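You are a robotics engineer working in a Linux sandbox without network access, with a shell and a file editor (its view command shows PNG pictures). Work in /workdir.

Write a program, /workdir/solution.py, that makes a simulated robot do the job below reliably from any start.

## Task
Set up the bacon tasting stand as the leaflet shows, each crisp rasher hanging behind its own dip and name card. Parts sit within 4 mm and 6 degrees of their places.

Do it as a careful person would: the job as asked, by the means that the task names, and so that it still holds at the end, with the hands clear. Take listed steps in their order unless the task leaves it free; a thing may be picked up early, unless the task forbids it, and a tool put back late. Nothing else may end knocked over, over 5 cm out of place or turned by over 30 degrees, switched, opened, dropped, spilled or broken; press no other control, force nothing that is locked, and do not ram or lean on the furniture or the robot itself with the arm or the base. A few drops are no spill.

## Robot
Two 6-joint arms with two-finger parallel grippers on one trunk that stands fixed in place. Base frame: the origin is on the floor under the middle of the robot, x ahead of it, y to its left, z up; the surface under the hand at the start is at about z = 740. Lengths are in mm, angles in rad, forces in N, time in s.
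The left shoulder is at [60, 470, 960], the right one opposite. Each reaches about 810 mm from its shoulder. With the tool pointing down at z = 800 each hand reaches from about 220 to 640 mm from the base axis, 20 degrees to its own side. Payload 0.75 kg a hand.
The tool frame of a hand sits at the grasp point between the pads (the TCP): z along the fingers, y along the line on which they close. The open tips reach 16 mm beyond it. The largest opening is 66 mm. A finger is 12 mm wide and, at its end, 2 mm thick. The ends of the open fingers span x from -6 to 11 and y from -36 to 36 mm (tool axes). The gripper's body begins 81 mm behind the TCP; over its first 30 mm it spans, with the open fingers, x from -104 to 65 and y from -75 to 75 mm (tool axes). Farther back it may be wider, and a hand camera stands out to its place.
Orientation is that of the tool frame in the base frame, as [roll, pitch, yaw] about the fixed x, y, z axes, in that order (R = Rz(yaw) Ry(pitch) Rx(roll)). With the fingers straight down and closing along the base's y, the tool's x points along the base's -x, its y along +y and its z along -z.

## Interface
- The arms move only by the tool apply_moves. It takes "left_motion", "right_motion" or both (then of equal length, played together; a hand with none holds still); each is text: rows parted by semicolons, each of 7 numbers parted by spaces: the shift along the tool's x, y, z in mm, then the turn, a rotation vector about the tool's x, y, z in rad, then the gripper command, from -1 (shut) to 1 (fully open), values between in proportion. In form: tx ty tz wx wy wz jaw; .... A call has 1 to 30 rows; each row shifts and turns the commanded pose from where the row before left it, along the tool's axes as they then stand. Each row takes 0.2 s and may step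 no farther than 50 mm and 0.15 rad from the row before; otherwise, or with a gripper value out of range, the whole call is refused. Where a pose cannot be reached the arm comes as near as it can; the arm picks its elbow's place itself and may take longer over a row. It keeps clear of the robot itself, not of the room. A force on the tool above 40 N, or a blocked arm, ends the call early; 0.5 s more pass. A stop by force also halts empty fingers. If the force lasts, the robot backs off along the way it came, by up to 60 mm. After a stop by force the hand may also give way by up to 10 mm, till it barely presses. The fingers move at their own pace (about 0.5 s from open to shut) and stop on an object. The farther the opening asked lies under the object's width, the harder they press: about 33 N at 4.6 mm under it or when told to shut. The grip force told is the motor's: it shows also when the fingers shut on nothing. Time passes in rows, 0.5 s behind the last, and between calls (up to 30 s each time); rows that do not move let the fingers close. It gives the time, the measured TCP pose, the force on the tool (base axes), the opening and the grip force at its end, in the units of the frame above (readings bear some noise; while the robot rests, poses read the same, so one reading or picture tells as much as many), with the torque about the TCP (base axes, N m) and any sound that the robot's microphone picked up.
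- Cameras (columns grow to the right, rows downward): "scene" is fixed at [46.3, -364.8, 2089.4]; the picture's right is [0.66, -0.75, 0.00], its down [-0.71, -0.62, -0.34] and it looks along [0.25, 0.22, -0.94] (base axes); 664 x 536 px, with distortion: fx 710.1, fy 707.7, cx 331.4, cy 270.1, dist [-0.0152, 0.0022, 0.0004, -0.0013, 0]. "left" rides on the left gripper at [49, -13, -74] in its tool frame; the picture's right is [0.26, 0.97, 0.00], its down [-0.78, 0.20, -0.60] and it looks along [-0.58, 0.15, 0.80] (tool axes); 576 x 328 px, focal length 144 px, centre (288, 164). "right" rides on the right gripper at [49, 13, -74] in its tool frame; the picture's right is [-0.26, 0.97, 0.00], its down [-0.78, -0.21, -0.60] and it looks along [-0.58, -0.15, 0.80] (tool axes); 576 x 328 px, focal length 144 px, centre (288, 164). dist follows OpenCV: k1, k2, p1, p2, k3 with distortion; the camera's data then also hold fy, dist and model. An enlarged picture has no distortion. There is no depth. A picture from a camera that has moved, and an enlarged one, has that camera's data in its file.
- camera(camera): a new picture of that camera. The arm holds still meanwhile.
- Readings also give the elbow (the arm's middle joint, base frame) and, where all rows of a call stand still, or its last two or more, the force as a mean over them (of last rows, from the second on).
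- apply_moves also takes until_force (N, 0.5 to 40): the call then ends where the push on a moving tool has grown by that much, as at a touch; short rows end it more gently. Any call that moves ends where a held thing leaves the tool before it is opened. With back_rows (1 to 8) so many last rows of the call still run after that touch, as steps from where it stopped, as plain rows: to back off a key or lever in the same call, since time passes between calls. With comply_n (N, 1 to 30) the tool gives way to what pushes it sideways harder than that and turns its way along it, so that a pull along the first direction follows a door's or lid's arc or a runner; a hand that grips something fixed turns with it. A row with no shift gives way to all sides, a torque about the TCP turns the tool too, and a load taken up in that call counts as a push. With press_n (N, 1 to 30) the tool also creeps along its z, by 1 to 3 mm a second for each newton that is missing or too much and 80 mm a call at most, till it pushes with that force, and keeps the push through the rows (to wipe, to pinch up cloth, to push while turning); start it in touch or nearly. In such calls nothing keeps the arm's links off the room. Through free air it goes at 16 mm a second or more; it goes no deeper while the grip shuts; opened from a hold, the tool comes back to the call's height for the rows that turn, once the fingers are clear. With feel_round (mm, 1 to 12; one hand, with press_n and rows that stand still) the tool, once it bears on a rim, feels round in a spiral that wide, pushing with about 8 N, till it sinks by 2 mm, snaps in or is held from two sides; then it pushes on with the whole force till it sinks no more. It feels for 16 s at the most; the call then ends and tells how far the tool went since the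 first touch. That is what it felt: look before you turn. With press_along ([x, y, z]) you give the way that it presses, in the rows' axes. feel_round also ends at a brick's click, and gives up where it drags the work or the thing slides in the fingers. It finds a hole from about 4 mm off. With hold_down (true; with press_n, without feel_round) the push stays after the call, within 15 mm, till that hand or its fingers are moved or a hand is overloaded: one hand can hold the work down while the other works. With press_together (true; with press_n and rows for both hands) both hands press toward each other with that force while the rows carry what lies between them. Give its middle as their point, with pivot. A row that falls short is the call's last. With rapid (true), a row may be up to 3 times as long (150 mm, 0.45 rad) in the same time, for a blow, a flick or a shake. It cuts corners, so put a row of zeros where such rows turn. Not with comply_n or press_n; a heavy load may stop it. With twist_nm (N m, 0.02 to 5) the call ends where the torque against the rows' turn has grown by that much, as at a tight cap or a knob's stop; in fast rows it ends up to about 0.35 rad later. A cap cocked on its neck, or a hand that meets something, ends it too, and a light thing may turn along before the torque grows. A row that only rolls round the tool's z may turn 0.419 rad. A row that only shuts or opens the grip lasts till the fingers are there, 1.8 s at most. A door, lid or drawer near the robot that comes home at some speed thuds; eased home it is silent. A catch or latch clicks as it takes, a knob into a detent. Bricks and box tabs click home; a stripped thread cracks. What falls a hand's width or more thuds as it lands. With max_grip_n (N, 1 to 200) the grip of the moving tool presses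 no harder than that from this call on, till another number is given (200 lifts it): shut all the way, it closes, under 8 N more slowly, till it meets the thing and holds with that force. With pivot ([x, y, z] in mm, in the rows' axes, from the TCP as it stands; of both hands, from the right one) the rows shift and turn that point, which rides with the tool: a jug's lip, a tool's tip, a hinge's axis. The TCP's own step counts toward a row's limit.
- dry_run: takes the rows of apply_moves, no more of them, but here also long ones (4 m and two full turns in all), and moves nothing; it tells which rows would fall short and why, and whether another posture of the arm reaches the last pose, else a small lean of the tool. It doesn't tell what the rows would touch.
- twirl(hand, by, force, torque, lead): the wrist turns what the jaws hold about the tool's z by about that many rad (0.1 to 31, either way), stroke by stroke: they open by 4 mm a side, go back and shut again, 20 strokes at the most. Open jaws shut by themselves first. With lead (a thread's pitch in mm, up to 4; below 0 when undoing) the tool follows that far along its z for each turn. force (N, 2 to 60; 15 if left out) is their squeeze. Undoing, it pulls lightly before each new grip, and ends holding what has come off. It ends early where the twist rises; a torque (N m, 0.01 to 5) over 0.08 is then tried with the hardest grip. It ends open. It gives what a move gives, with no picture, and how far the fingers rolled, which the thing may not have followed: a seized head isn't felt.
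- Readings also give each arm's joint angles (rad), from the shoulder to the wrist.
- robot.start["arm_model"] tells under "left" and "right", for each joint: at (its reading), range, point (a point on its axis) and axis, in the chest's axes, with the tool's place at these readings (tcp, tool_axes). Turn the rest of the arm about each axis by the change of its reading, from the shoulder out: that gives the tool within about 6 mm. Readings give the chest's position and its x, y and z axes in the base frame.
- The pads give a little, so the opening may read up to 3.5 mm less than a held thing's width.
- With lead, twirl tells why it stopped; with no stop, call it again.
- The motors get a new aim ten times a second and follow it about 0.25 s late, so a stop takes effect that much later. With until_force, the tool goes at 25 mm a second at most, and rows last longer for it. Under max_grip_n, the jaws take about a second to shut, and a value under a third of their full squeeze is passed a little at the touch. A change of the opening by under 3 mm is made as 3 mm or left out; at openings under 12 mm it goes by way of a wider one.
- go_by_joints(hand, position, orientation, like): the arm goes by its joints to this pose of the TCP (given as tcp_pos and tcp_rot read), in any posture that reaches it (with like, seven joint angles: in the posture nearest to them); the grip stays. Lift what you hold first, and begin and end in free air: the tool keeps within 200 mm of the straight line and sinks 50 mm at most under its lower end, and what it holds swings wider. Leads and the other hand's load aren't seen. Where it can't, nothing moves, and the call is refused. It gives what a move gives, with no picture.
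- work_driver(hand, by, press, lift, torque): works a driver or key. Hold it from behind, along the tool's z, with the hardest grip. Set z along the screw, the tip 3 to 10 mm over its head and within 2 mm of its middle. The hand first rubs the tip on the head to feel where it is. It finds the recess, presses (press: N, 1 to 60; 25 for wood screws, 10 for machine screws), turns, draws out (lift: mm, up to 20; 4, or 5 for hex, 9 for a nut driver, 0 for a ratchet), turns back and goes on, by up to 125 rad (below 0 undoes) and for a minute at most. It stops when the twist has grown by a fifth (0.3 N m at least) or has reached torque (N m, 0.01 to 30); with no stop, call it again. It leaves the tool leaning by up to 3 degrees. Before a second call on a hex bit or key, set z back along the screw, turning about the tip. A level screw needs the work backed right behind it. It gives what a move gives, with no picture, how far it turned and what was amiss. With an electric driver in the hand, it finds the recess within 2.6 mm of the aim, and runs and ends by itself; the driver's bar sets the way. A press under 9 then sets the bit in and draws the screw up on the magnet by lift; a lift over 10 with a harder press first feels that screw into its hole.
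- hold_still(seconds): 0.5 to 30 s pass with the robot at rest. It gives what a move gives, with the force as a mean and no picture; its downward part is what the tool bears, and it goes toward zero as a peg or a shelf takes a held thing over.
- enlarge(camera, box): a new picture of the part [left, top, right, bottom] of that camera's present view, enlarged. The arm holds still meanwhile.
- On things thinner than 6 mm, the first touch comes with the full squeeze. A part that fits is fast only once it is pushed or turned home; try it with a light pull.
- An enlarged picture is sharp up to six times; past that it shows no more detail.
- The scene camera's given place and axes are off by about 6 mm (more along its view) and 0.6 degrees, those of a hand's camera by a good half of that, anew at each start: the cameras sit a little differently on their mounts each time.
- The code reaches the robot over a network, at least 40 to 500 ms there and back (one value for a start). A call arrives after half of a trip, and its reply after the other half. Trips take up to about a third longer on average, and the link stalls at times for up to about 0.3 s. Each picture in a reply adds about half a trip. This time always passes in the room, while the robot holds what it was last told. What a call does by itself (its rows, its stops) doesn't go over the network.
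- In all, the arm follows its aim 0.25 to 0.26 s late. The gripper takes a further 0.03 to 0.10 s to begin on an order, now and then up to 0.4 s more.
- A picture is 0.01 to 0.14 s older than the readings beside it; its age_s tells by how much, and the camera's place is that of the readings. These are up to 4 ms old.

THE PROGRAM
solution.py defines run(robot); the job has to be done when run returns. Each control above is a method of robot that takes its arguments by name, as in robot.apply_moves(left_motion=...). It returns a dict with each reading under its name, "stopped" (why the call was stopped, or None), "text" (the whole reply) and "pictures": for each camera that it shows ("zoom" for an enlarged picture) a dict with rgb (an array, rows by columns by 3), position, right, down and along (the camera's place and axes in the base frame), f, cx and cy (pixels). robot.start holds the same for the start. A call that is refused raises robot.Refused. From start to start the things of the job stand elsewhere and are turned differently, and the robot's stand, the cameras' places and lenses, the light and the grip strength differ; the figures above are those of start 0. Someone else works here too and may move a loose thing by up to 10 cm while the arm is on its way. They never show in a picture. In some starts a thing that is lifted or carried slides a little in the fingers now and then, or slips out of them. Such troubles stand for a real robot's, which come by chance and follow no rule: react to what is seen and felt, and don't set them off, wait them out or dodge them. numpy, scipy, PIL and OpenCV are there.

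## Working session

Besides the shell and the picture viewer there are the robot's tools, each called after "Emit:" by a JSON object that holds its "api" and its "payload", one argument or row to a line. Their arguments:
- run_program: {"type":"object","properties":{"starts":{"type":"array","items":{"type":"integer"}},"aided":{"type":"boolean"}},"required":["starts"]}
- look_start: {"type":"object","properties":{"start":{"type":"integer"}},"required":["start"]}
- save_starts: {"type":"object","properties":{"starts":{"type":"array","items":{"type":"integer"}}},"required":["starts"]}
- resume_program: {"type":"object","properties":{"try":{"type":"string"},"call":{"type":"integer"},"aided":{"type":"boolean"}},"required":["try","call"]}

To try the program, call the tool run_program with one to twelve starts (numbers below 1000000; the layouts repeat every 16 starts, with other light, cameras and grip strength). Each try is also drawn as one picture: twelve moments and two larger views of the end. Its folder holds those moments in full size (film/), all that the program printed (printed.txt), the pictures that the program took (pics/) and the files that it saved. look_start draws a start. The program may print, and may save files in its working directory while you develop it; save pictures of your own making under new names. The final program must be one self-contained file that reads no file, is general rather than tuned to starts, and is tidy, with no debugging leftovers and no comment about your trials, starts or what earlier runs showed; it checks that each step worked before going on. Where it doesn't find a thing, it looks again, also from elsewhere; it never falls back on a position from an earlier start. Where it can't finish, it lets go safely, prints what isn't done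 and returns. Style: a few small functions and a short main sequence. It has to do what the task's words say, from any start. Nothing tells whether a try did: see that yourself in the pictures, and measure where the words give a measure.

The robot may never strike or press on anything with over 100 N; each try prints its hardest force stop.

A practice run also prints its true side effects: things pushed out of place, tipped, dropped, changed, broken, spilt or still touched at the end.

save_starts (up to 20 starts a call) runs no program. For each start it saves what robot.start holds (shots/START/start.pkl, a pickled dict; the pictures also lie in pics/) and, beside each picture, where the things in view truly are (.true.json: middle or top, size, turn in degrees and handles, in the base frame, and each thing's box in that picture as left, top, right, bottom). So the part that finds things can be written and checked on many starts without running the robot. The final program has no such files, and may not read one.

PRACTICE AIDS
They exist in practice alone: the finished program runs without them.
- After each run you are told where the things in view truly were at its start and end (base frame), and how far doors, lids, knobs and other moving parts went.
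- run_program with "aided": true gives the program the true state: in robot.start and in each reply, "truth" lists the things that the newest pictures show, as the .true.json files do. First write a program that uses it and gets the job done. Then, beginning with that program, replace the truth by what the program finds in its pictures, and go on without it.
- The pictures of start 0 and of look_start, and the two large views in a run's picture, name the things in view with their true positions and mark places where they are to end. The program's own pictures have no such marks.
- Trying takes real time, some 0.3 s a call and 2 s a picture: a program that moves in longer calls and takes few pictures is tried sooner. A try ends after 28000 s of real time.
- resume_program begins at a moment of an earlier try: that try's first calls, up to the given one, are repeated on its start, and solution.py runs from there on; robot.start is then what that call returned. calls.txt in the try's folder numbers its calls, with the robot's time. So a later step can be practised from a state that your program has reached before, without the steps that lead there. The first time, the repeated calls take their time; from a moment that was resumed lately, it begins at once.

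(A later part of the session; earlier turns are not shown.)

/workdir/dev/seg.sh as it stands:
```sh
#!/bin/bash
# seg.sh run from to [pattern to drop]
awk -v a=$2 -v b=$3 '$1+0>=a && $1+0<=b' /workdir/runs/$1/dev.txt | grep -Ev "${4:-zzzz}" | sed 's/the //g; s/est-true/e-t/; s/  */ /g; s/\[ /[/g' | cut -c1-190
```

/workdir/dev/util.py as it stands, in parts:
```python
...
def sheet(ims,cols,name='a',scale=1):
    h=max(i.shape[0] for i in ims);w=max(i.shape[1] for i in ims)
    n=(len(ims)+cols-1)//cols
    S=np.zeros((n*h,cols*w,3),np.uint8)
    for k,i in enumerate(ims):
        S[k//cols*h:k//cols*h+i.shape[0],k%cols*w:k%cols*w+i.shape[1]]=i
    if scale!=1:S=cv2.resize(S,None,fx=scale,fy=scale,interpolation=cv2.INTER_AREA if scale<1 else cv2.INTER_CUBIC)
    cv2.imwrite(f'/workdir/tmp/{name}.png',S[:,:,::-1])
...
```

```bash
cd /workdir && for s in 2 4 5 6 7 13; do echo "== $s"; cat runs/022_start$s/printed.txt | head -30; done; dev/seg.sh 022_start13 200 720 | cut -c1-220 | head -120
```

```text
== 2
373 the stand is not where it was
549 the maple rasher has moved
655 the rail is not where it was
763 the rail is not where it was
782 the chilli rasher is not where it was
782 enough of rasher
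796 not done: the maple cup, the pepper cup, the chilli cup, the herb cup, the maple card, the pepper card, the chilli card, the herb card, the rail, the maple rasher, the pepper rasher, the chilli rasher, the herb rasher
== 4
366 the second post does not go into its seat
423 the second post does not go into its seat
669 the first post does not stay in its place
768 the second post is not in sight
768 enough of post
768 enough
768 not done: the maple cup, the pepper cup, the chilli cup, the herb cup, the maple card, the pepper card, the chilli card, the herb card, the first post, the second post, the rail, the maple rasher, the pepper rasher, the chilli rasher, the herb rasher
== 5
444 the second post does not stay in its place
745 no hand can bring the maple rasher to its place
805 the rail is not where it was
976 no hand can bring the chilli rasher to its place
976 enough of rasher
991 not done: the maple cup, the pepper cup, the chilli cup, the herb cup, the maple card, the pepper card, the chilli card, the herb card, the rail, the maple rasher, the pepper rasher, the chilli rasher, the herb rasher
== 6
326 the second post is not in the fingers
566 the first post does not go into its seat
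608 the second post is not where it was
608 enough of post
608 enough
608 not done: the maple cup, the pepper cup, the chilli cup, the herb cup, the maple card, the pepper card, the chilli card, the herb card, the first post, the second post, the rail, the maple rasher, the pepper rasher, the chilli rasher, the herb rasher
== 7
315 the second post is not where it was
582 the first post does not go into its seat
637 the second post is not where it was
637 enough of post
637 enough
637 not done: the maple cup, the pepper cup, the chilli cup, the herb cup, the maple card, the pepper card, the chilli card, the herb card, the first post, the second post, the rail, the maple rasher, the pepper rasher, the chilli rasher, the herb rasher
== 13
701 the rail is not where it was
824 no hand can bring the herb rasher to its place
879 no hand can bring the chilli rasher to its place
879 enough of rasher
892 not done: the maple cup, the pepper cup, the chilli cup, the herb cup, the maple card, the pepper card, the chilli card, the herb card, the rail, the maple rasher, the pepper rasher, the chilli rasher, the herb rasher
 203.6 #85 cal stand 0.89 [-0.6 -0.4 -1. ] [-0.2 -0.2 -0. ] cam [185. -120.7 1058.2] f [478, 376] 
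 211.7 #89 cal stand 0.83 [0.2 -0.7 0.1] [-0.1 0. -0. ] cam [413.2 -40.6 899.7] f [144, 212] 
 211.7 #89 CALIBRATED (array([0.2, 0.3, 0.1, -0.8, -1.3, -0.8]), array([0.1, 0.1, -0.1]), array([3.6, -0.5, 1.1]), array([-0.2, -0.4, 0. , 0.3, 0.5, -1.1])) (array([0.8, -0.1, 0. , -2.3, -1.
 228.5 #96 SURVEY v002_survey lost ['herb cup'] 
 244.1 #98 SURVEY v003_survey lost ['herb cup']
 257.9 #101 SURVEY v004_survey lost ['herb cup']
 273.5 #105 SURVEY v005_survey lost [] 
 273.5 #105 TAKE second post left corner 0 tilt 10 lean 0 slope 0.0 cost 0.0 at [318.1 174.7 743.1] on post block cpu 80
 278.8 #108 fit post block 0.97 [-0.5 -0.1 0.9] [-0. -0.2 0.5]
 278.8 #108 fit second post 0.54 [1.5 0.9 -0.6] [0.4 -0.5 -0. ]
 278.8 #108 fit second post 0.45 [-0.3 1.5 -0. ] [0. 0.4 -0. ]
 278.8 #108 inspect second post v006_inspect_second_post e-t [3.8 -0.4 0.1] yaw 0.0 tilt 0 off [-463.8 -173.2 -6. ] lean 0.9
 281.2 #109 move z 950 miss [-2.6 1.3 -2.4] [0.4 0.4 0.1] strain -0.80
 283.9 #110 move z 880 miss [0.2 0.8 0.5] [0.3 -0.1 -0.1] strain -0.57
 288.4 #112 move z 921 miss [-1.5 2.4 -2.2] [0.4 0.1 0.1] strain -0.70
 288.4 #112 PUT second post left corner 0 tilt 10 lean 0 slope 0.0 cost 0.7 at [494.7 54. 749.9] on stand
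 292.1 #115 fit second post 0.80 [-1.5 0.1 1.2] [0.4 -0.8 -0.1]
 292.1 #115 fit second post 0.84 [-2.6 0.3 2.6] [0.5 -0.3 -0.1]
 292.1 #115 hold gap 13.0 e-t [4.9 -2.2 -1.2] yaw 0.0 tilt 1 
 292.1 #115 fit stand 0.86 [0.3 -0.1 0.2] [-0.1 0. 0.1]
 292.1 #115 aim e-t [4.8 -1.1 0.3] yaw 0.1 tilt 0 v007_aim_second_post
 297.1 #117 move z 918 miss [0.1 1.6 1.6] [0.3 0.2 0.2] strain -0.17
 298.7 #118 move z 918 miss [-1.6 1.8 -2.6] [0.3 0.5 0.1] strain -0.17
 300.4 #119 move z 918 miss [-0.7 0.6 -3.2] [0.1 0.2 -0. ] strain -0.17
 302.1 #120 move z 918 miss [1.8 -0.2 -0.2] [-0.1 -0.2 0. ] strain -0.17
 304.4 #121 insert True (array([-1.4, 1.4, -1.6]), 'e-t [4.7 -1.3 -0.8] yaw 0.0 tilt 1')
 306.9 #122 move z 887 miss [0.6 -1.1 2.2] [-0.2 -0.1 -0.1] strain -0.26
 311.7 #124 move z 957 miss [-0. 0.4 0. ] [-0.1 -0.1 -0. ] strain -0.21
 313.4 #125 move z 957 miss [0.1 -0.5 3.7] [-0.1 -0.1 -0. ] strain -0.23
 313.4 #127 fit stand 0.94 [-0.3 0.1 -0.1] [-0.2 -0. 0. ]
 313.4 #127 fit second post 0.75 [1.8 2.3 -2.1] [1. -0.5 -0. ]
 313.4 #127 fit second post 0.71 [2.3 2.5 -2. ] [0.3 0.1 -0. ]
 313.4 #127 inspect second post v008_inspect_second_post e-t [5.9 -2.1 0.6] yaw 0.0 tilt 0 off [-334.2 2.3 -2.1] lean 1.1
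 313.4 #127 TAKE second post right corner 0 tilt 40 lean 0 slope 0.0 cost 1.0 at [497.1 52.2 748.1] on stand cpu 81
 342.5 #134 fit stand 0.78 [-0.6 -0.9 -1. ] [-0. -0. 0.1]
 342.5 #134 fit stand 0.14 [1.1 1.1 0.4] [-0.1 0.1 -1.2]
 342.5 #134 fit second post 0.89 [-5. 2.3 -1.2] [0.3 1.2 -0. ]
 342.5 #134 inspect second post v009_inspect_second_post e-t [6.5 1.9 -1.4] yaw 0.0 tilt 0 off [-339.2 4.6 -3.3] lean 1.5
 344.9 #135 move z 949 miss [0.5 -0.7 3.6] [-0.1 -0.3 -0.2] strain -0.43
 347.9 #136 move z 864 miss [1.7 1. -0.2] [0.2 -0.3 -0.1] strain -0.26
 349.6 #137 move z 864 miss [0.3 0.6 -0.4] [0.3 0.2 -0.3] strain -0.26
 354.2 #139 move z 905 miss [-3. -3.5 -4.6] [-0.5 0.5 -0.2] strain -0.36
 354.2 #139 PUT second post right corner 0 tilt 40 lean 0 slope 0.0 cost 1.3 at [506.5 -281.2 749.6] on stand
 358.9 #142 fit second post 0.92 [0.5 -0.7 0.8] [-0.3 -0.2 0.2]
 358.9 #142 fit second post 0.92 [-1.5 -0.7 -1.3] [-0.4 1. 0.3]
 358.9 #142 hold gap 13.0 e-t [7.1 -1.2 -2.6] yaw 0.0 tilt 1 
 358.9 #142 fit stand 0.97 [0.2 0.8 0.3] [0.2 0.1 -0.1]
 358.9 #142 aim e-t [5.2 -0.4 0.1] yaw 0.1 tilt 0 v010_aim_second_post
 363.8 #144 move z 899 miss [1.5 0.2 1.4] [0.1 -0.2 0. ] strain -0.40
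 365.5 #145 move z 899 miss [-0.2 -0.4 -0.7] [-0. 0.1 0. ] strain -0.40
 367.8 #146 insert True (array([2. , 0.3, 1. ]), 'e-t [6.7 -1.4 -2.7] yaw 0.0 tilt 0')
 370.4 #147 move z 868 miss [2.5 -0.3 3. ] [0. -0.3 0.2] strain -0.35
 375.0 #149 move z 953 miss [-0.4 0.3 0.5] [0.3 0. 0.1] strain -0.51
 376.7 #150 move z 954 miss [0.3 -0.1 0.3] [0. -0.1 -0. ] strain -0.51
 376.7 #152 fit stand 0.87 [-0.4 -0.5 -0. ] [0.4 0. -0.3]
 376.7 #152 fit second post 0.77 [1.5 4.4 -1.2] [0.2 0.1 -0. ]
 376.7 #152 fit second post 0.79 [0.2 -0.8 1. ] [0.7 0.1 -0. ]
 376.7 #152 inspect second post v011_inspect_second_post e-t [11.3 -2.6 3.6] yaw 0.0 tilt 0 off [2.7 8. 1. ] lean 0.7
 376.7 #152 TAKE second post right corner 0 tilt 10 lean 0 slope 0.0 cost 0.0 at [514.8 -283.4 751.2] on stand cpu 82
 381.6 #155 fit stand 0.91 [0.3 0.2 -0.4] [-0. 0.1 0.3]
 381.6 #155 fit second post 0.16 [-3.1 -4.2 -0.3] [-1.5 0.5 -0. ]
 381.6 #155 fit second post 0.64 [-0.6 2.5 -2.2] [0.2 0. -0.1]
 381.6 #155 inspect second post v012_inspect_second_post e-t [5.5 -0. 0.7] yaw 0.0 tilt 0 off [-0.5 1.7 -1.2] lean 0.9
 381.6 #155 TAKE first post left corner 0 tilt 10 lean 0 slope 0.0 cost 0.1 at [331.1 121.8 744. ] on post block cpu 83
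 403.4 #161 fit post block 0.96 [0.8 0.1 1.2] [-0.2 -0.3 0.2]
 403.4 #161 fit first post 0.60 [-1.4 -0.7 -1. ] [-0.1 0.6 -0. ]
 403.4 #161 fit first post 0.69 [-1. 0.5 -0.2] [-0.1 0.6 -0. ]
 403.4 #161 inspect first post v013_inspect_first_post e-t [8.4 -3.3 1.7] yaw 0.0 tilt 0 off [-70.6 -157.4 -5. ] lean 0.6
 405.7 #162 move z 952 miss [-0.8 -2.5 0.7] [-0.2 -0.2 -0. ] strain -0.83
 408.4 #163 move z 881 miss [-0.7 0.5 0.6] [0.3 -0.2 -0.3] strain -0.62
 413.0 #165 move z 922 miss [-0.9 1.9 -2.8] [0.4 0.1 -0. ] strain -0.74
 413.0 #165 PUT first post left corner 0 tilt 10 lean 0 slope 0.0 cost 0.8 at [494.9 54.5 750. ] on stand
 416.3 #168 fit first post 0.69 [0.9 0.4 -0.3] [0.3 0.1 -0.1]
 416.3 #168 fit first post 0.75 [2.6 0.3 3.4] [0.4 1. -0.1]
 416.3 #168 hold gap 13.0 e-t [7.2 -3.5 1.6] yaw 0.0 tilt 1 
 416.3 #168 fit stand 0.87 [0.7 -0.3 0.5] [-0.1 -0. 0. ]
 416.3 #168 aim e-t [4.8 -0.9 0.3] yaw 0.1 tilt 0 v014_aim_first_post
 421.2 #170 move z 917 miss [2.8 -0.4 0.4] [-0.3 -0.3 0.1] strain -0.19
 422.9 #171 move z 917 miss [-0.7 2.1 -0.1] [0.2 0.3 0.1] strain -0.19
 424.6 #172 move z 917 miss [1.6 -1.9 1. ] [-0.3 -0.4 -0.1] strain -0.19
 426.3 #173 move z 917 miss [-0.4 -0.9 1.3] [-0.1 -0. -0.1] strain -0.19
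 428.8 #174 insert True (array([-0.4, -0.2, 1.5]), 'e-t [6.3 -2.3 1.2] yaw 0.0 tilt 2')
 431.4 #175 move z 886 miss [0. -1. 0.1] [-0.1 -0. -0.1] strain -0.28
 436.4 #177 move z 957 miss [0.1 -0.4 -0.6] [0.1 0.1 0. ] strain -0.21
 438.5 #178 move z 956 miss [-0.6 0.6 1. ] [0.2 0.2 0. ] strain -0.21
 438.5 #180 fit stand 0.94 [0. 0.2 -0.3] [-0.2 0. 0. ]
 438.5 #180 fit first post 0.71 [2.3 2.6 -2.4] [1. -0.7 -0. ]
 438.5 #180 fit first post 0.68 [2.6 2.6 -2.2] [0.3 0. -0. ]
 438.5 #180 inspect first post v015_inspect_first_post e-t [6.1 -1.5 0.1] yaw 0.0 tilt 0 off [2.3 2.6 -2.4] lean 1.2
 438.5 #180 TAKE first post left corner 0 tilt 25 lean 0 slope 0.0 cost 0.5 at [497.5 51.5 747.6] on stand cpu 84
 442.4 #183 fit stand 0.93 [-0.2 -0.3 0.2] [-0.2 0. -0. ]
 442.4 #183 fit first post 0.76 [1.6 1.8 -1.1] [0.4 -0.5 0. ]
 442.4 #183 fit first post 0.67 [-1.1 -2.7 1.8] [-0. -0.6 -0.1]
 442.4 #183 inspect first post v016_inspect_first_post e-t [7.1 -2.3 -0.7] yaw 0.0 tilt 0 off [4. 4.4 -3.5] lean 1.8
 444.9 #184 move z 952 miss [0.3 0. -0.3] [-0. -0.1 0.1] strain -0.59
 447.5 #185 move z 882 miss [-0.2 0.5 0.8] [-0.1 0. 0.3] strain -0.51
 452.3 #187 move z 923 miss [-2.3 0.9 -4.1] [0.3 0.4 -0.1] strain -0.57
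 452.3 #187 PUT first post left corner 0 tilt 25 lean 0 slope 0.0 cost 0.5 at [494.5 54. 750.4] on stand
 454.6 #190 fit first post 0.86 [-0.9 0.2 -0. ] [0.1 0.8 -0.1]
 454.6 #190 fit first post 0.89 [-1.7 0.4 1.1] [0.3 2.2 -0.1]
 454.6 #190 hold gap 13.0 e-t [6.5 -2.3 -0.4] yaw 0.0 tilt 1 
 454.6 #190 fit stand 0.86 [0.3 -0.1 -0. ] [0. -0. -0.]
 454.6 #190 aim e-t [4.5 -1. 0.5] yaw 0.1 tilt 0 v017_aim_first_post
 459.6 #192 move z 916 miss [0.4 -1.5 -0.7] [-0.2 -0. 0.1] strain -0.57
 461.3 #193 move z 916 miss [-0.2 -0.5 -0.8] [-0. 0.1 -0.2] strain -0.57
 463.6 #194 insert True (array([1. , -1.8, 2.3]), 'e-t [7.2 -2.7 -0.8] yaw 0.0 tilt 0')
 466.2 #195 move z 886 miss [1.4 -0.8 4.7] [-0. -0.2 -0.3] strain -0.53
 472.0 #197 move z 956 miss [0.7 -0. 3.1] [-0.1 -0.2 -0.1] strain -0.60
 473.7 #198 move z 959 miss [0.9 -0.6 0.5] [-0. -0.3 -0.1] strain -0.60
 473.7 #200 fit stand 0.93 [-0.4 0.1 0.1] [-0.2 0. 0. ]
 473.7 #200 fit first post 0.73 [2.5 2.9 -2.5] [1.1 -0.8 -0. ]
 473.7 #200 fit first post 0.71 [3.6 3.8 -2.5] [0.6 -0.4 -0. ]
 473.7 #200 inspect first post v018_inspect_first_post e-t [6. -2.1 0.6] yaw 0.0 tilt 0 off [2.5 2.9 -2.5] lean 1.4
 473.7 #200 TAKE first post left corner 0 tilt 25 lean 0 slope 0.0 cost 0.5 at [497.5 51.7 748.1] on stand cpu 85
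 477.0 #203 fit stand 0.94 [0.1 0.1 -0.2] [-0.2 0. 0. ]
 477.0 #203 fit first post 0.76 [1.5 1.7 -1.1] [0.4 -0.4 -0. ]
 477.0 #203 fit first post 0.61 [-3.3 -2.6 2. ] [-0.4 -0.3 0. ]
 477.0 #203 inspect first post v019_inspect_first_post e-t [7.2 -3.1 -0.6] yaw 0.0 tilt 0 off [4. 4.6 -3.5] lean 2.0
 479.4 #204 move z 952 miss [1.9 -1.4 1.9] [-0.3 -0.5 0.2] strain -0.60
 482.2 #205 move z 882 miss [-0.9 1.3 -0.6] [0.4 0.1 0.1] strain -0.50
```

View /workdir/start0/pics/000_scene.png

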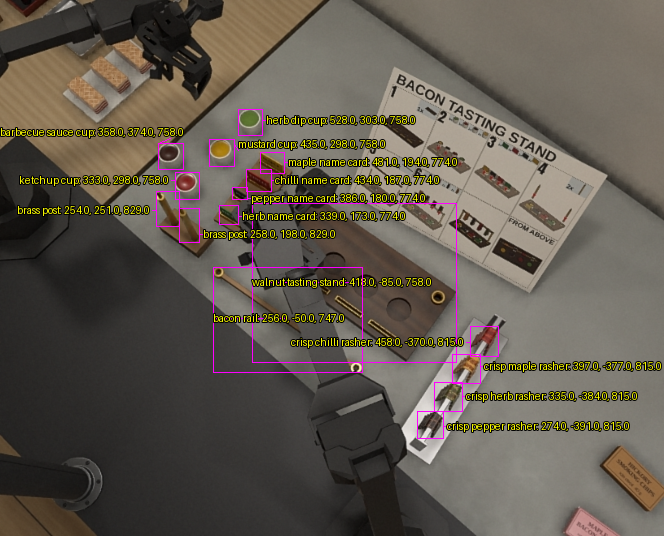

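```bash
cd /workdir && cat > dev/g1.py <<'E'
import sys,cv2,glob,numpy as np
from util import *
ims=[]
for spec in sys.argv[1:]:
    run,n=spec.split(':');ims.append(cv2.imread(glob.glob(f'/workdir/runs/{run}/v{int(n):03d}_*.jpg')[0])[:,:,::-1])
sheet(ims,1)
E
cd dev && python g1.py 022_start13:15 022_start13:11 022_start13:6
```

```text
(no output)
```

View /workdir/tmp/a.png

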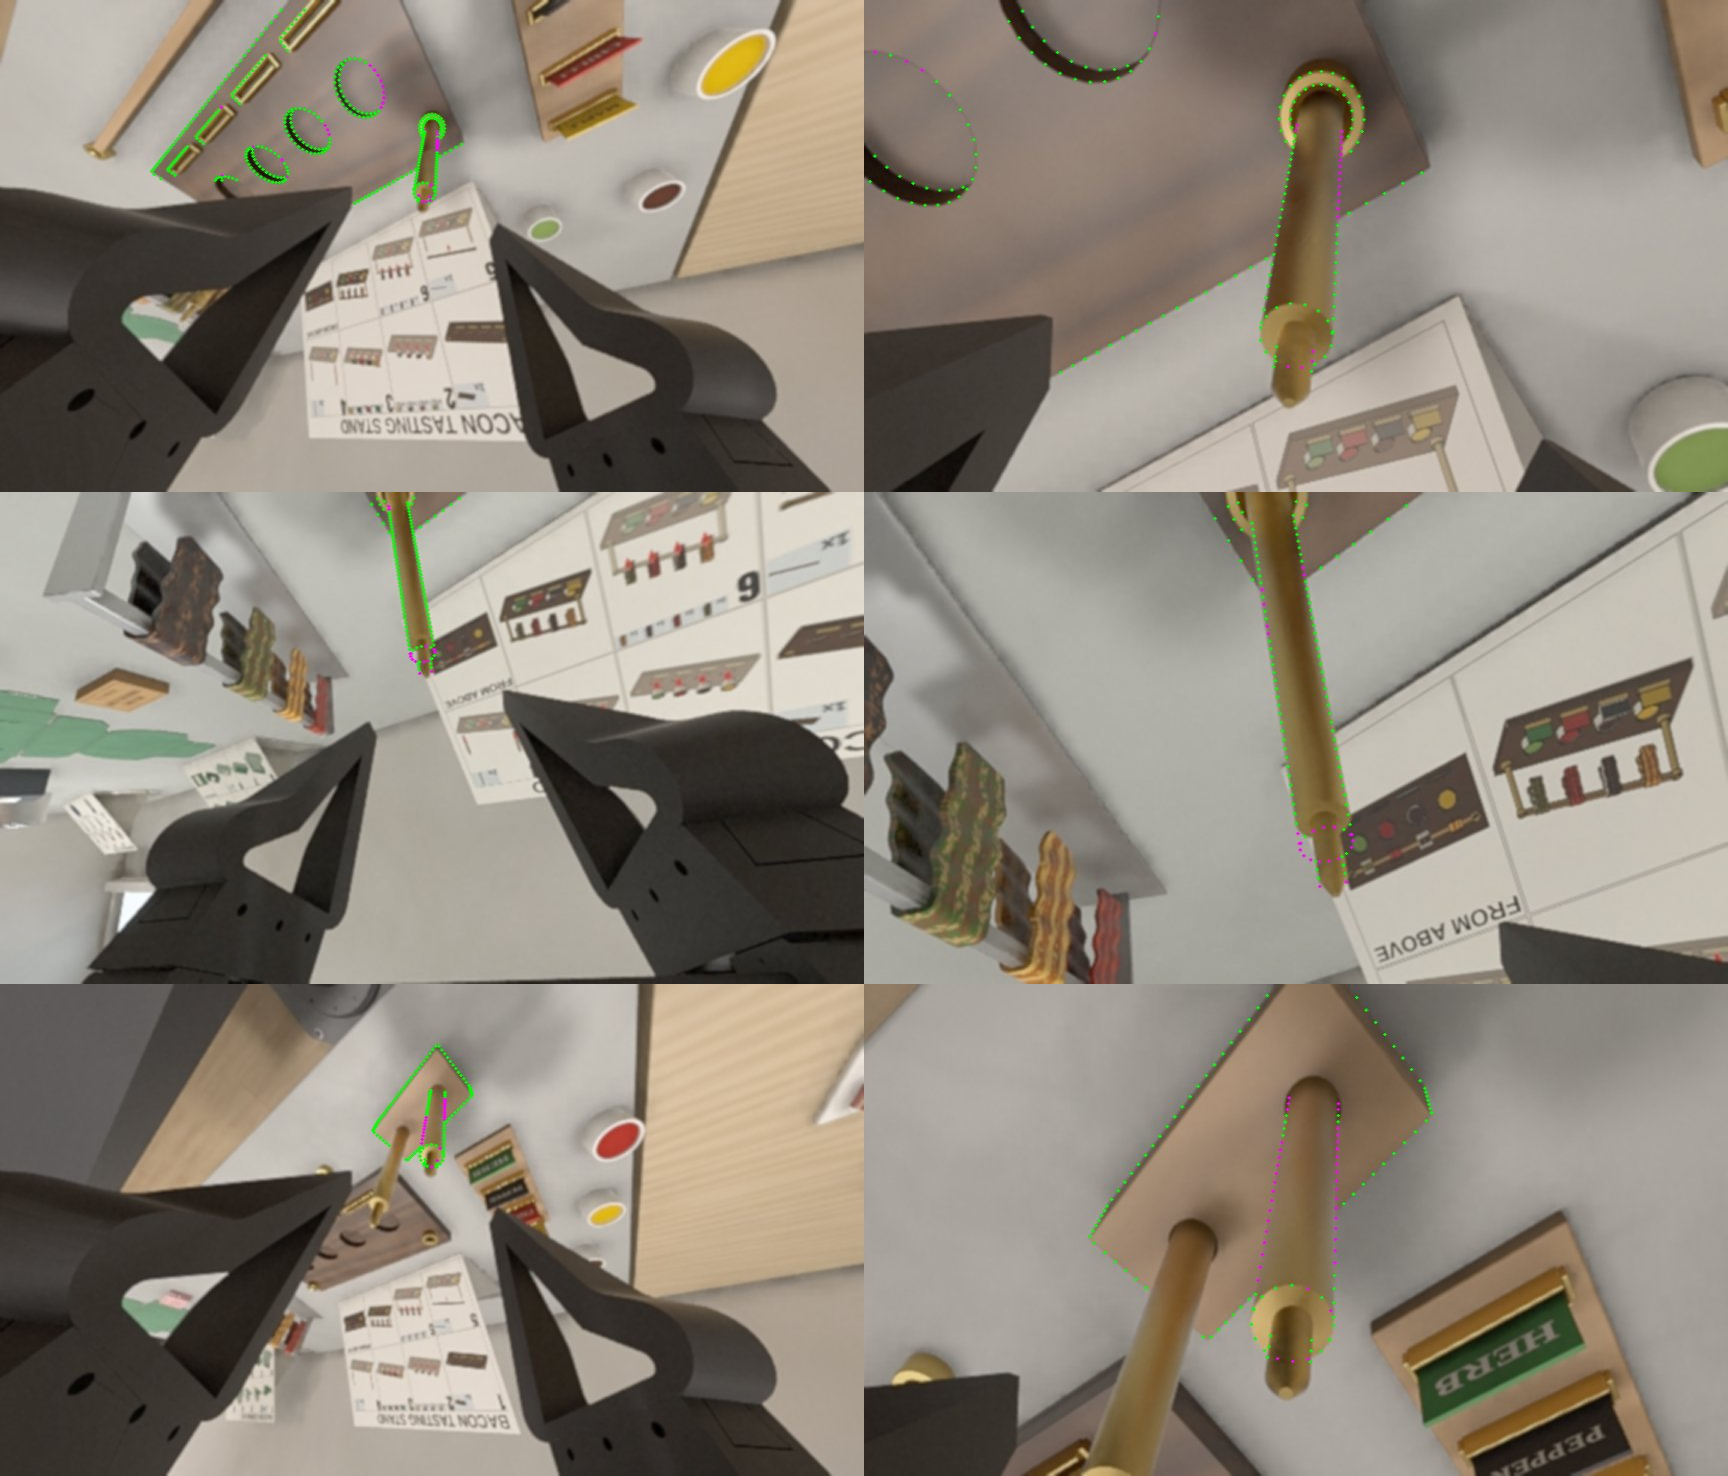

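```bash
cd /workdir && grep -H "REPLY" runs/022_start*/dev.txt | cut -c1-200; dev/seg.sh 022_start4 255 425 'move z' | head -70
```

```text
runs/022_start0/dev.txt: 438.9 #179 REPLY stopped in row 9 (left hand): the held thing left the tool; the commanded pose is now the measured one ['stopped in row 9 (left hand): the held thing left the
runs/022_start10/dev.txt: 320.6 #135 REPLY stopped in row 5 (right hand): the held thing left the tool; the commanded pose is now the measured one ['heard: thud', 'stopped in row 5 (right hand): the h
 255.7 #108 fit second post 0.92 [-0.7 0.6 0.1] [-0.4 0.6 0.2]
 255.7 #108 fit second post 0.93 [-1.7 0.9 1.5] [-0.2 1.2 0.1]
 255.7 #108 hold gap 12.9 e-t [3.2 1.8 -1.4] yaw 0.0 tilt 1 
 255.7 #108 fit stand 0.91 [0.6 -0. 0.4] [-0. 0. 0.]
 255.7 #108 aim e-t [4.5 2. 0.2] yaw 1.3 tilt 0 v004_aim_second_post
 264.8 #112 insert True (array([0.3, -0.7, 1.1]), 'e-t [3.9 1.5 -1.1] yaw 0.0 tilt 1')
 273.5 #118 fit stand 0.95 [-0.3 -0.3 0. ] [-0.2 0. -0. ]
 273.5 #118 fit second post 0.73 [2.5 3.3 -2.5] [1.2 -0.8 0. ]
 273.5 #118 fit second post 0.70 [3.7 4.1 -2.5] [0.7 -0.4 -0. ]
 273.5 #118 inspect second post v005_inspect_second_post e-t [3.1 2. 0.2] yaw 0.0 tilt 0 off [-333.5 3.3 -2.5] lean 1.4
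 273.5 #118 TAKE second post right corner 0 tilt 25 lean 0 slope 0.0 cost 0.5 at [475.6 20.9 747.7] on stand cpu 69
 302.8 #125 fit stand 0.95 [-0.1 0.2 -0.2] [-0.2 0. -0. ]
 302.8 #125 fit second post 0.72 [-6.5 3. -2. ] [1. 1.7 0. ]
 302.8 #125 fit second post 0.61 [-1.5 -1. 0.7] [-0.5 0.4 0.1]
 302.8 #125 inspect second post v006_inspect_second_post e-t [4.8 6. -2. ] yaw 0.0 tilt 0 off [-339.9 6.3 -4.5] lean 2.4
 312.5 #129 PUT second post right corner 0 tilt 25 lean 0 slope 0.0 cost 0.5 at [480. -312.4 750. ] on stand
 317.4 #132 fit second post 0.89 [-0.4 -0.7 0.3] [-0.1 0.7 0.1]
 317.4 #132 fit second post 0.88 [-1.3 -0.9 2. ] [-0.4 3.5 0.2]
 317.4 #132 hold gap 12.9 e-t [10.9 4.1 -1.9] yaw 0.0 tilt 2 
 317.4 #132 fit stand 0.91 [-0. 0. -1.] [0. 0. 0.1]
 317.4 #132 aim e-t [3.9 2.3 -0.7] yaw 1.4 tilt 0 v007_aim_second_post
 329.5 #138 insert False (array([4.3, 1.9, 4.9]), 'e-t [12. 4. -1.4] yaw 0.0 tilt 2')
 333.9 #142 fit second post 0.90 [-0.4 -0.1 0.3] [-0. 0.7 0. ]
 333.9 #142 fit second post 0.87 [-1.2 -0.3 2.2] [-0.4 4.4 0.2]
 333.9 #142 hold gap 12.9 e-t [12. 4. -1.3] yaw 0.0 tilt 2 
 333.9 #142 fit stand 0.91 [-0.3 0.2 -0.2] [0.1 0.1 0. ]
 333.9 #142 aim e-t [4.1 2.6 -0.7] yaw 1.4 tilt 0 v008_aim_second_post
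 341.2 #145 insert False (array([4.4, 1. , 4.8]), 'e-t [13.3 4.4 -1.6] yaw 0.0 tilt 3')
 345.6 #149 fit second post 0.89 [-0.2 -0.1 -0.1] [0.3 0.9 -0.2]
 345.6 #149 fit second post 0.89 [-0.7 -0.1 0.5] [0.3 1.2 -0.1]
 345.6 #149 hold gap 12.9 e-t [12.9 4.2 -1.4] yaw 0.0 tilt 3 
 345.6 #149 fit stand 0.90 [0.2 -0.1 -0.4] [0.1 0.1 0. ]
 345.6 #149 aim e-t [4. 2.3 -0.8] yaw 1.4 tilt 0 v009_aim_second_post
 354.6 #153 insert False (array([5.2, 1.3, 5.2]), 'e-t [13. 4.3 -1.4] yaw 0.0 tilt 3')
 358.9 #157 fit second post 0.87 [-0.3 -0. -0. ] [0.2 0.1 -0.1]
 358.9 #157 fit second post 0.89 [-0.4 -0.1 0.4] [0.1 1.4 -0. ]
 358.9 #157 hold gap 12.9 e-t [14.2 4.2 -1.7] yaw 0.0 tilt 4 
 358.9 #157 fit stand 0.90 [-0.1 0. -0.3] [0.1 0.2 0. ]
 358.9 #157 aim e-t [4.1 2.4 -0.7] yaw 1.4 tilt 0 v010_aim_second_post
 364.3 #159 insert False (array([4.8, 1. , 5.5]), 'e-t [13.6 4. -1.2] yaw 0.0 tilt 3')
 366.4 #160 PRINT second post does not go into its seat
 366.4 #160 PUT second post right corner 0 tilt 25 lean 0 slope 0.0 cost 0.5 at [475.2 21.2 747.3] on stand
 370.7 #163 fit second post 0.88 [0.2 0. -0.2] [0. 0.9 -0. ]
 370.7 #163 fit second post 0.88 [-0.1 -0. 0.4] [-0.1 2.3 0.1]
 370.7 #163 hold gap 12.9 e-t [7.4 8.2 -1.1] yaw 0.0 tilt 4 
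 370.7 #163 fit stand 0.97 [-0.1 0.9 -0.4] [-0. -0.1 -0.1]
 370.7 #163 aim e-t [4.8 2.6 -1. ] yaw 1.4 tilt 0 v011_aim_second_post
 383.1 #169 insert False (array([4. , 4.8, 7.7]), 'e-t [8. 7.2 -1.6] yaw 0.0 tilt 3')
 387.5 #173 fit second post 0.88 [0.2 0. -0.2] [-0. 0.7 0. ]
 387.5 #173 fit second post 0.89 [0.1 -0. 0.3] [-0.3 2.8 0.2]
 387.5 #173 hold gap 12.7 e-t [7.8 8.2 -1.3] yaw 0.0 tilt 5 
 387.5 #173 fit stand 0.97 [0. -0.2 -0.3] [0. 0. 0.]
 387.5 #173 aim e-t [4.6 2.6 -1.3] yaw 1.4 tilt 0 v012_aim_second_post
 399.8 #179 insert False (array([2.6, 4.1, 8. ]), 'e-t [7.7 7.3 -1.4] yaw 0.0 tilt 3')
 404.2 #183 fit second post 0.89 [0.3 0.1 -0.1] [-0.1 1.1 0.1]
 404.2 #183 fit second post 0.90 [-0.1 -0. 0.5] [-0.2 2.3 0.1]
 404.2 #183 hold gap 12.7 e-t [7.2 7.8 -1. ] yaw 0.0 tilt 4 
 404.2 #183 fit stand 0.97 [-0.2 0.3 -0.2] [-0.1 0. 0.1]
 404.2 #183 aim e-t [5. 2.7 -1.4] yaw 1.4 tilt 0 v013_aim_second_post
 411.3 #186 insert False (array([4.1, 4.1, 8. ]), 'e-t [7.5 7.4 -1.5] yaw 0.0 tilt 4')
 415.6 #190 fit second post 0.92 [0.2 -0. -0.3] [0. 1.6 -0. ]
 415.6 #190 fit second post 0.90 [-0.5 -0.2 0.4] [-0. 2.2 0. ]
 415.6 #190 hold gap 12.7 e-t [7.4 8. -0.9] yaw 0.0 tilt 5 
 415.6 #190 fit stand 0.97 [-0. -0. -0.1] [0. -0. -0.]
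 415.6 #190 aim e-t [4.8 2.8 -1.4] yaw 1.4 tilt 0 v014_aim_second_post
 421.3 #192 insert False (array([3.2, 4.1, 8.4]), 'e-t [7.4 6.6 -1.2] yaw 0.0 tilt 3')
 423.4 #193 PRINT second post does not go into its seat
```

```bash
cd /workdir/dev && python g1.py 022_start4:7 022_start4:10 022_start4:4
```

```text
(no output)
```

View /workdir/tmp/a.png

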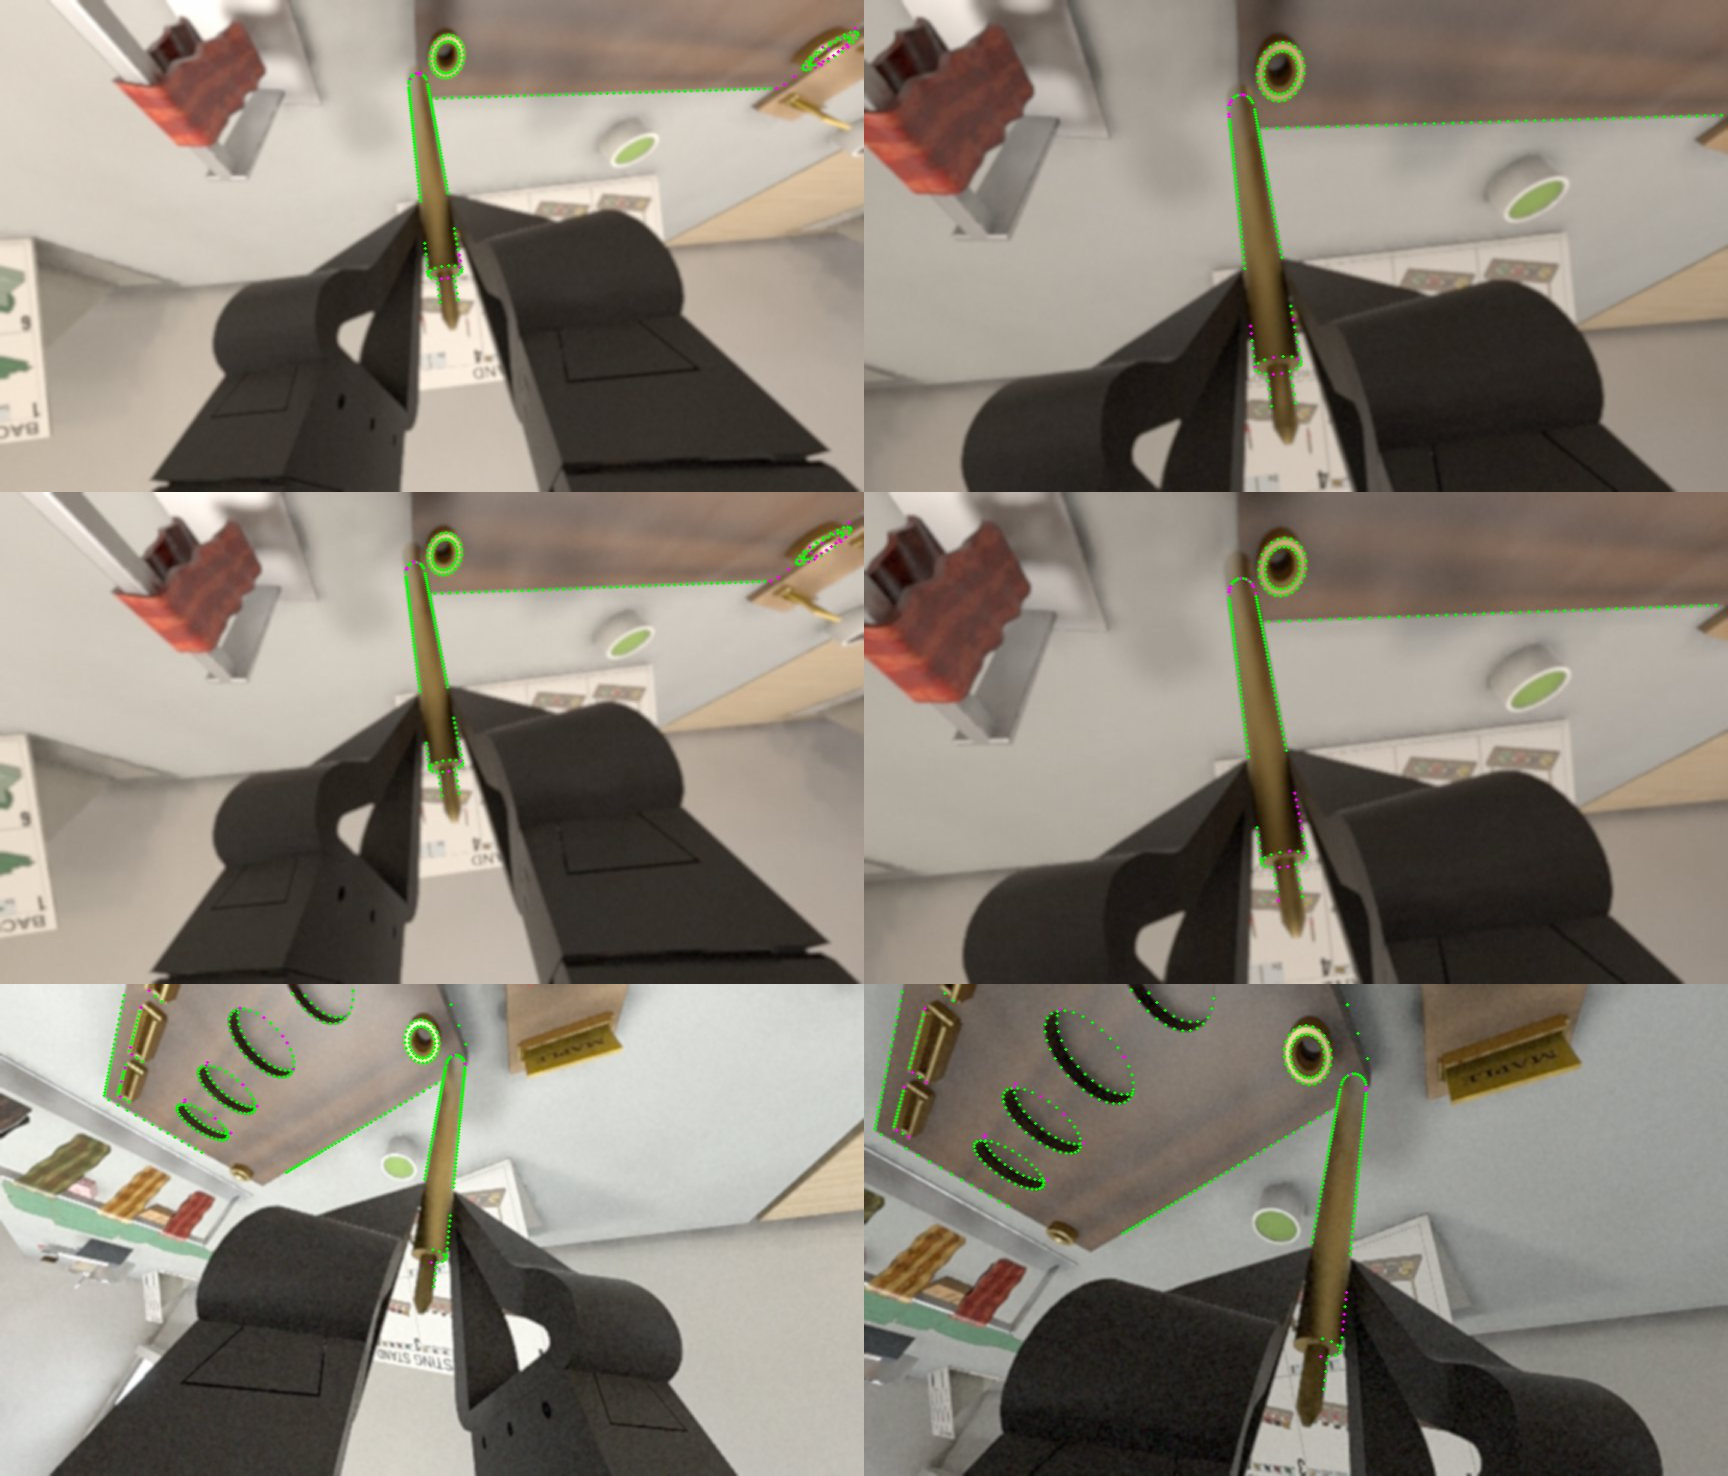

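```bash
cd /workdir && dev/seg.sh 022_start13 520 760 'move z' | head -90
```

```text
 541.1 #230 fit rail 0.90 [-0.3 -0.2 -1.1] [0.1 -0. 0.1]
 541.1 #230 inspect rail v022_inspect_rail e-t [3.4 -2.1 -0.5] yaw -0.1 tilt 0 off [66.6 -179.5 -161.3] lean 0.1
 553.4 #236 PUT rail right corner 0 tilt 15 lean 0 slope 0.0 cost 1.0 at [500.9 -114.1 900.3] on stand
 557.1 #239 fit rail 0.89 [0.5 -0.8 2.1] [0.6 -1.4 -0.6]
 557.1 #239 fit rail 0.90 [-0.4 -0.9 3. ] [0.2 -2.5 -0.7]
 557.1 #239 hold gap 9.2 e-t [3.4 -2.4 -1.7] yaw 0.2 tilt 0 
 557.1 #239 fit stand 0.85 [-1.1 -0.7 -0.3] [0.1 -0.3 -0. ]
 557.1 #239 aim e-t [3.9 -0.5 0.1] yaw 0.0 tilt 0 v023_aim_rail
 565.5 #243 insert True (array([1.4, 0.1, 0.2]), 'e-t [4.1 -1.8 -1.6] yaw -0.2 tilt 1')
 573.3 #249 fit stand 0.85 [-0.3 0. -0. ] [0.1 -0.2 0. ]
 573.3 #249 fit rail 0.68 [0.2 -0.7 1. ] [-3.5 -1. 0.2]
 573.3 #249 fit rail 0.67 [0. 1.5 1. ] [-3.6 -0.8 0.2]
 573.3 #249 inspect rail v024_inspect_rail e-t [3.6 -0.5 3.1] yaw 0.3 tilt 0 off [0.2 -0.7 1. ] lean 3.6
 573.3 #249 TAKE maple rasher right corner 0 tilt 39 lean 0 slope 0.0 cost 3.4 at [575.7 -493.3 853.6] on rack cpu 89
 584.6 #253 fit rack 0.66 [0.4 1.6 2. ] [-0.5 0.3 -0.3]
 584.6 #253 fit rack 0.68 [3.3 1.5 3.3] [-1.2 -0.3 -3. ]
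 584.6 #253 fit maple rasher 0.74 [0.2 -0.6 -0.2] [5.5 3.2 1. ]
 584.6 #253 fit maple rasher 0.71 [-1. -1.1 -1.1] [2.8 0.7 -0.3]
 584.6 #253 inspect maple rasher v025_inspect_maple_rasher e-t [6.9 -4.7 0.7] yaw 1.2 tilt 0 off [504.2 60.9 -56.5] lean 4.8
 596.8 #257 PUT maple rasher right corner 0 tilt 39 lean 0 slope 0.4 cost 3.7 at [495.1 6.5 910.6] on rail
 605.1 #261 fit maple rasher 0.52 [-0.1 -1. -1.1] [-0. -0.2 -0.3]
 605.1 #261 fit maple rasher 0.59 [-0. -1.2 -2.6] [0.4 -3.4 0. ]
 605.1 #261 hold gap 19.8 e-t [3.1 2.4 0.4] yaw 1.3 tilt 6 
 605.1 #261 fit stand 0.94 [-0.3 -0.7 -0.3] [0.2 -0. 0.2]
 605.1 #261 aim e-t [4.4 -0.7 -0.3] yaw 0.2 tilt 0 v026_aim_maple_rasher
 605.1 #261 fit rail 0.71 [-0. 0.1 -0.4] [1.7 0.8 -0.1]
 605.1 #261 fit rail 0.71 [-0.1 6. -0.1] [1.1 1.2 -3.1]
 605.1 #261 aim e-t [3.4 -0.7 0.6] yaw 0.3 tilt 0 v027_aim_maple_rasher
 617.5 #266 insert True (array([0.8, -0.2, 2.8]), 'e-t [4.7 2.3 0.6] yaw 1.1 tilt 4')
 624.9 #272 fit stand 0.89 [-0.6 -0.6 -0.5] [0.1 0. 0.1]
 624.9 #272 fit rail 0.67 [-1. 0.5 -1.6] [3.5 2.1 0.2]
 624.9 #272 fit rail 0.48 [0.1 0. -0.5] [1.4 0.5 -0.8]
 624.9 #272 fit maple rasher 0.73 [0.2 1. 1.1] [-2.5 0.1 -1.2]
 624.9 #272 fit maple rasher 0.59 [0.8 0.4 -0.4] [2.3 2.4 -1.4]
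 624.9 #272 inspect maple rasher v028_inspect_maple_rasher e-t [3.5 1.1 -3.3] yaw 0.4 tilt 0 off [-0.8 1. -2. ] lean 2.3
 624.9 #272 TAKE chilli rasher right corner 0 tilt 15 lean 0 slope 0.0 cost 1.5 at [630.9 -521.1 856.6] on rack cpu 90
 634.8 #276 fit rack 0.85 [-0.7 1. -3.5] [-0.1 0.2 0. ]
 634.8 #276 fit chilli rasher 0.72 [-1.2 1.5 0.5] [0.1 0.8 2.2]
 634.8 #276 fit chilli rasher 0.80 [-0.7 -0.5 -0.1] [2.6 0.8 2.4]
 634.8 #276 inspect chilli rasher v029_inspect_chilli_rasher e-t [7.9 -6.3 -2.7] yaw 1.3 tilt 0 off [374. 115.4 -57.5] lean 4.9
 648.8 #281 PUT chilli rasher right corner 0 tilt 15 lean 0 slope 0.0 cost 1.7 at [502.4 -152.8 902.4] on rail
 656.6 #285 fit chilli rasher 0.64 [-0.8 -1. -1.8] [-0.1 0.5 0.2]
 656.6 #285 fit chilli rasher 0.72 [2.2 -0.3 -5.8] [0.8 3.2 0.3]
 656.6 #285 hold gap 20.0 e-t [4.7 3.6 -1.5] yaw 0.5 tilt 2 
 656.6 #285 fit stand 0.88 [0.3 -0.7 1. ] [0.1 -0.2 -0.3]
 656.6 #285 aim e-t [4.1 -0.7 -0.1] yaw 0.0 tilt 0 v030_aim_chilli_rasher
 656.6 #285 fit rail 0.61 [-1. -1. 0.2] [-1.5 -0.5 -0.2]
 656.6 #285 fit rail 0.63 [-2.3 0.2 0.2] [-1.2 0.1 0.4]
 656.6 #285 aim e-t [8.6 -1.3 -5.1] yaw 1.9 tilt 0 v031_aim_chilli_rasher
 668.9 #290 insert False (array([1.5, 1. , 3.7]), 'e-t [6.5 3.4 -1.2] yaw -0.2 tilt 2')
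 675.9 #294 fit chilli rasher 0.71 [0.5 -0.3 -0.5] [0.6 -0.2 -0.5]
 675.9 #294 fit chilli rasher 0.70 [1.1 -0.1 -1.4] [1.1 0.3 -0.2]
 675.9 #294 hold gap 20.0 e-t [4.8 3.5 -1.2] yaw 0.2 tilt 2 
 675.9 #294 fit stand 0.86 [-0.7 -0.3 0.7] [0.2 -0.2 -0. ]
 675.9 #294 aim e-t [4.2 -0.5 0.3] yaw 0.0 tilt 0 v032_aim_chilli_rasher
 675.9 #294 fit rail 0.61 [-1.9 -0.4 0.2] [-1.5 -0.3 -1.8]
 675.9 #294 fit rail 0.56 [-2.8 -0.9 0.1] [-0.6 0.3 -0.2]
 675.9 #294 aim e-t [3.2 -0.3 -4.6] yaw 0.1 tilt 2 v033_aim_chilli_rasher
 689.7 #300 insert True (array([1. , 0.8, 3.2]), 'e-t [6.4 2.9 -1. ] yaw -0.2 tilt 3')
 697.0 #306 fit stand 0.81 [-0.7 -0.3 0.1] [0.1 -0.2 0. ]
 697.0 #306 fit rail 0.58 [-0.5 -1.3 1.1] [-3. -0.5 0. ]
 697.0 #306 fit rail 0.37 [-0.4 -1.7 -0.3] [-0. -0.2 -0.2]
 697.0 #306 fit chilli rasher 0.62 [-1.9 1.5 -0.7] [-1.5 -2.3 -0.2]
 697.0 #306 fit chilli rasher 0.52 [-1.9 0.9 -1.6] [-0. -4.2 -4.2]
 697.0 #306 inspect chilli rasher v034_inspect_chilli_rasher e-t [2.1 3.3 -7.8] yaw 0.1 tilt 1 off [-2.3 5.7 -7.9] lean 5.7
 697.0 #306 TAKE chilli rasher right corner 0 tilt 28 lean 0 slope 0.0 cost 2.3 at [507. -150.6 904.5] on rail cpu 92
 700.8 #309 fit stand 0.80 [-0.5 -0.4 -0.1] [0.2 -0.1 0. ]
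 700.8 #309 fit rail 0.42 [0.1 -0.6 2.3] [-4.7 -0.7 0.7]
 700.8 #309 fit rail 0.37 [-0.4 -0.4 -0.9] [0.3 -0.5 -1. ]
 700.8 #309 inspect chilli rasher v035_inspect_chilli_rasher e-t [2. 3.2 -8.1] yaw 0.2 tilt 1 off [-2.3 5.7 -7.9] lean 5.7
 700.8 #309 PRINT rail is not where it was
 713.1 #315 SURVEY v036_survey lost [] 
 713.1 #315 TAKE pepper rasher right corner 0 tilt 28 lean 0 slope 0.0 cost 2.2 at [460.4 -443.4 854.7] on rack cpu 108
 738.2 #319 fit rack 0.79 [0.6 -0. 1. ] [-0.1 0.3 -0.5]
 738.2 #319 fit rack 0.80 [4.2 0.1 2.3] [-0.4 -0.2 -0.5]
 738.2 #319 fit pepper rasher 0.69 [-0.9 1.3 -0.1] [0.4 0.6 2.3]
 738.2 #319 fit pepper rasher 0.58 [-1.3 -0.2 1. ] [1.8 -0.5 5.9]
 738.2 #319 inspect pepper rasher v037_inspect_pepper_rasher e-t [6.4 -1.4 0.2] yaw 1.0 tilt 0 off [369.4 -51.2 -56.1] lean 1.8
 750.7 #323 PUT pepper rasher right corner 0 tilt 28 lean 0 slope 0.0 cost 2.4 at [500.9 -73.9 912.3] on rail
 758.9 #327 fit pepper rasher 0.67 [0.6 -0. -0. ] [-0.6 0. 0. ]
 758.9 #327 fit pepper rasher 0.72 [-0.9 -1.4 2.3] [1.8 -0.4 -2.5]
 758.9 #327 hold gap 19.6 e-t [0.8 1.5 -0.3] yaw 0.4 tilt 2 
 758.9 #327 fit stand 0.91 [-1. -0.8 -0.1] [0.1 -0.2 0.1]
 758.9 #327 aim e-t [4.1 -0.5 0.2] yaw 0.2 tilt 0 v038_aim_pepper_rasher
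 758.9 #327 fit rail 0.59 [0. 1.1 -0. ] [0.2 0.2 -0.3]
 758.9 #327 fit rail 0.41 [-0. -2. -0.] [0. -0. 0.6]
 758.9 #327 aim e-t [2.3 -1.2 2.3] yaw -0.2 tilt 1 v039_aim_pepper_rasher
```

```bash
cd /workdir/dev && python g1.py 022_start13:25 022_start13:27 022_start13:28
```

```text
(no output)
```

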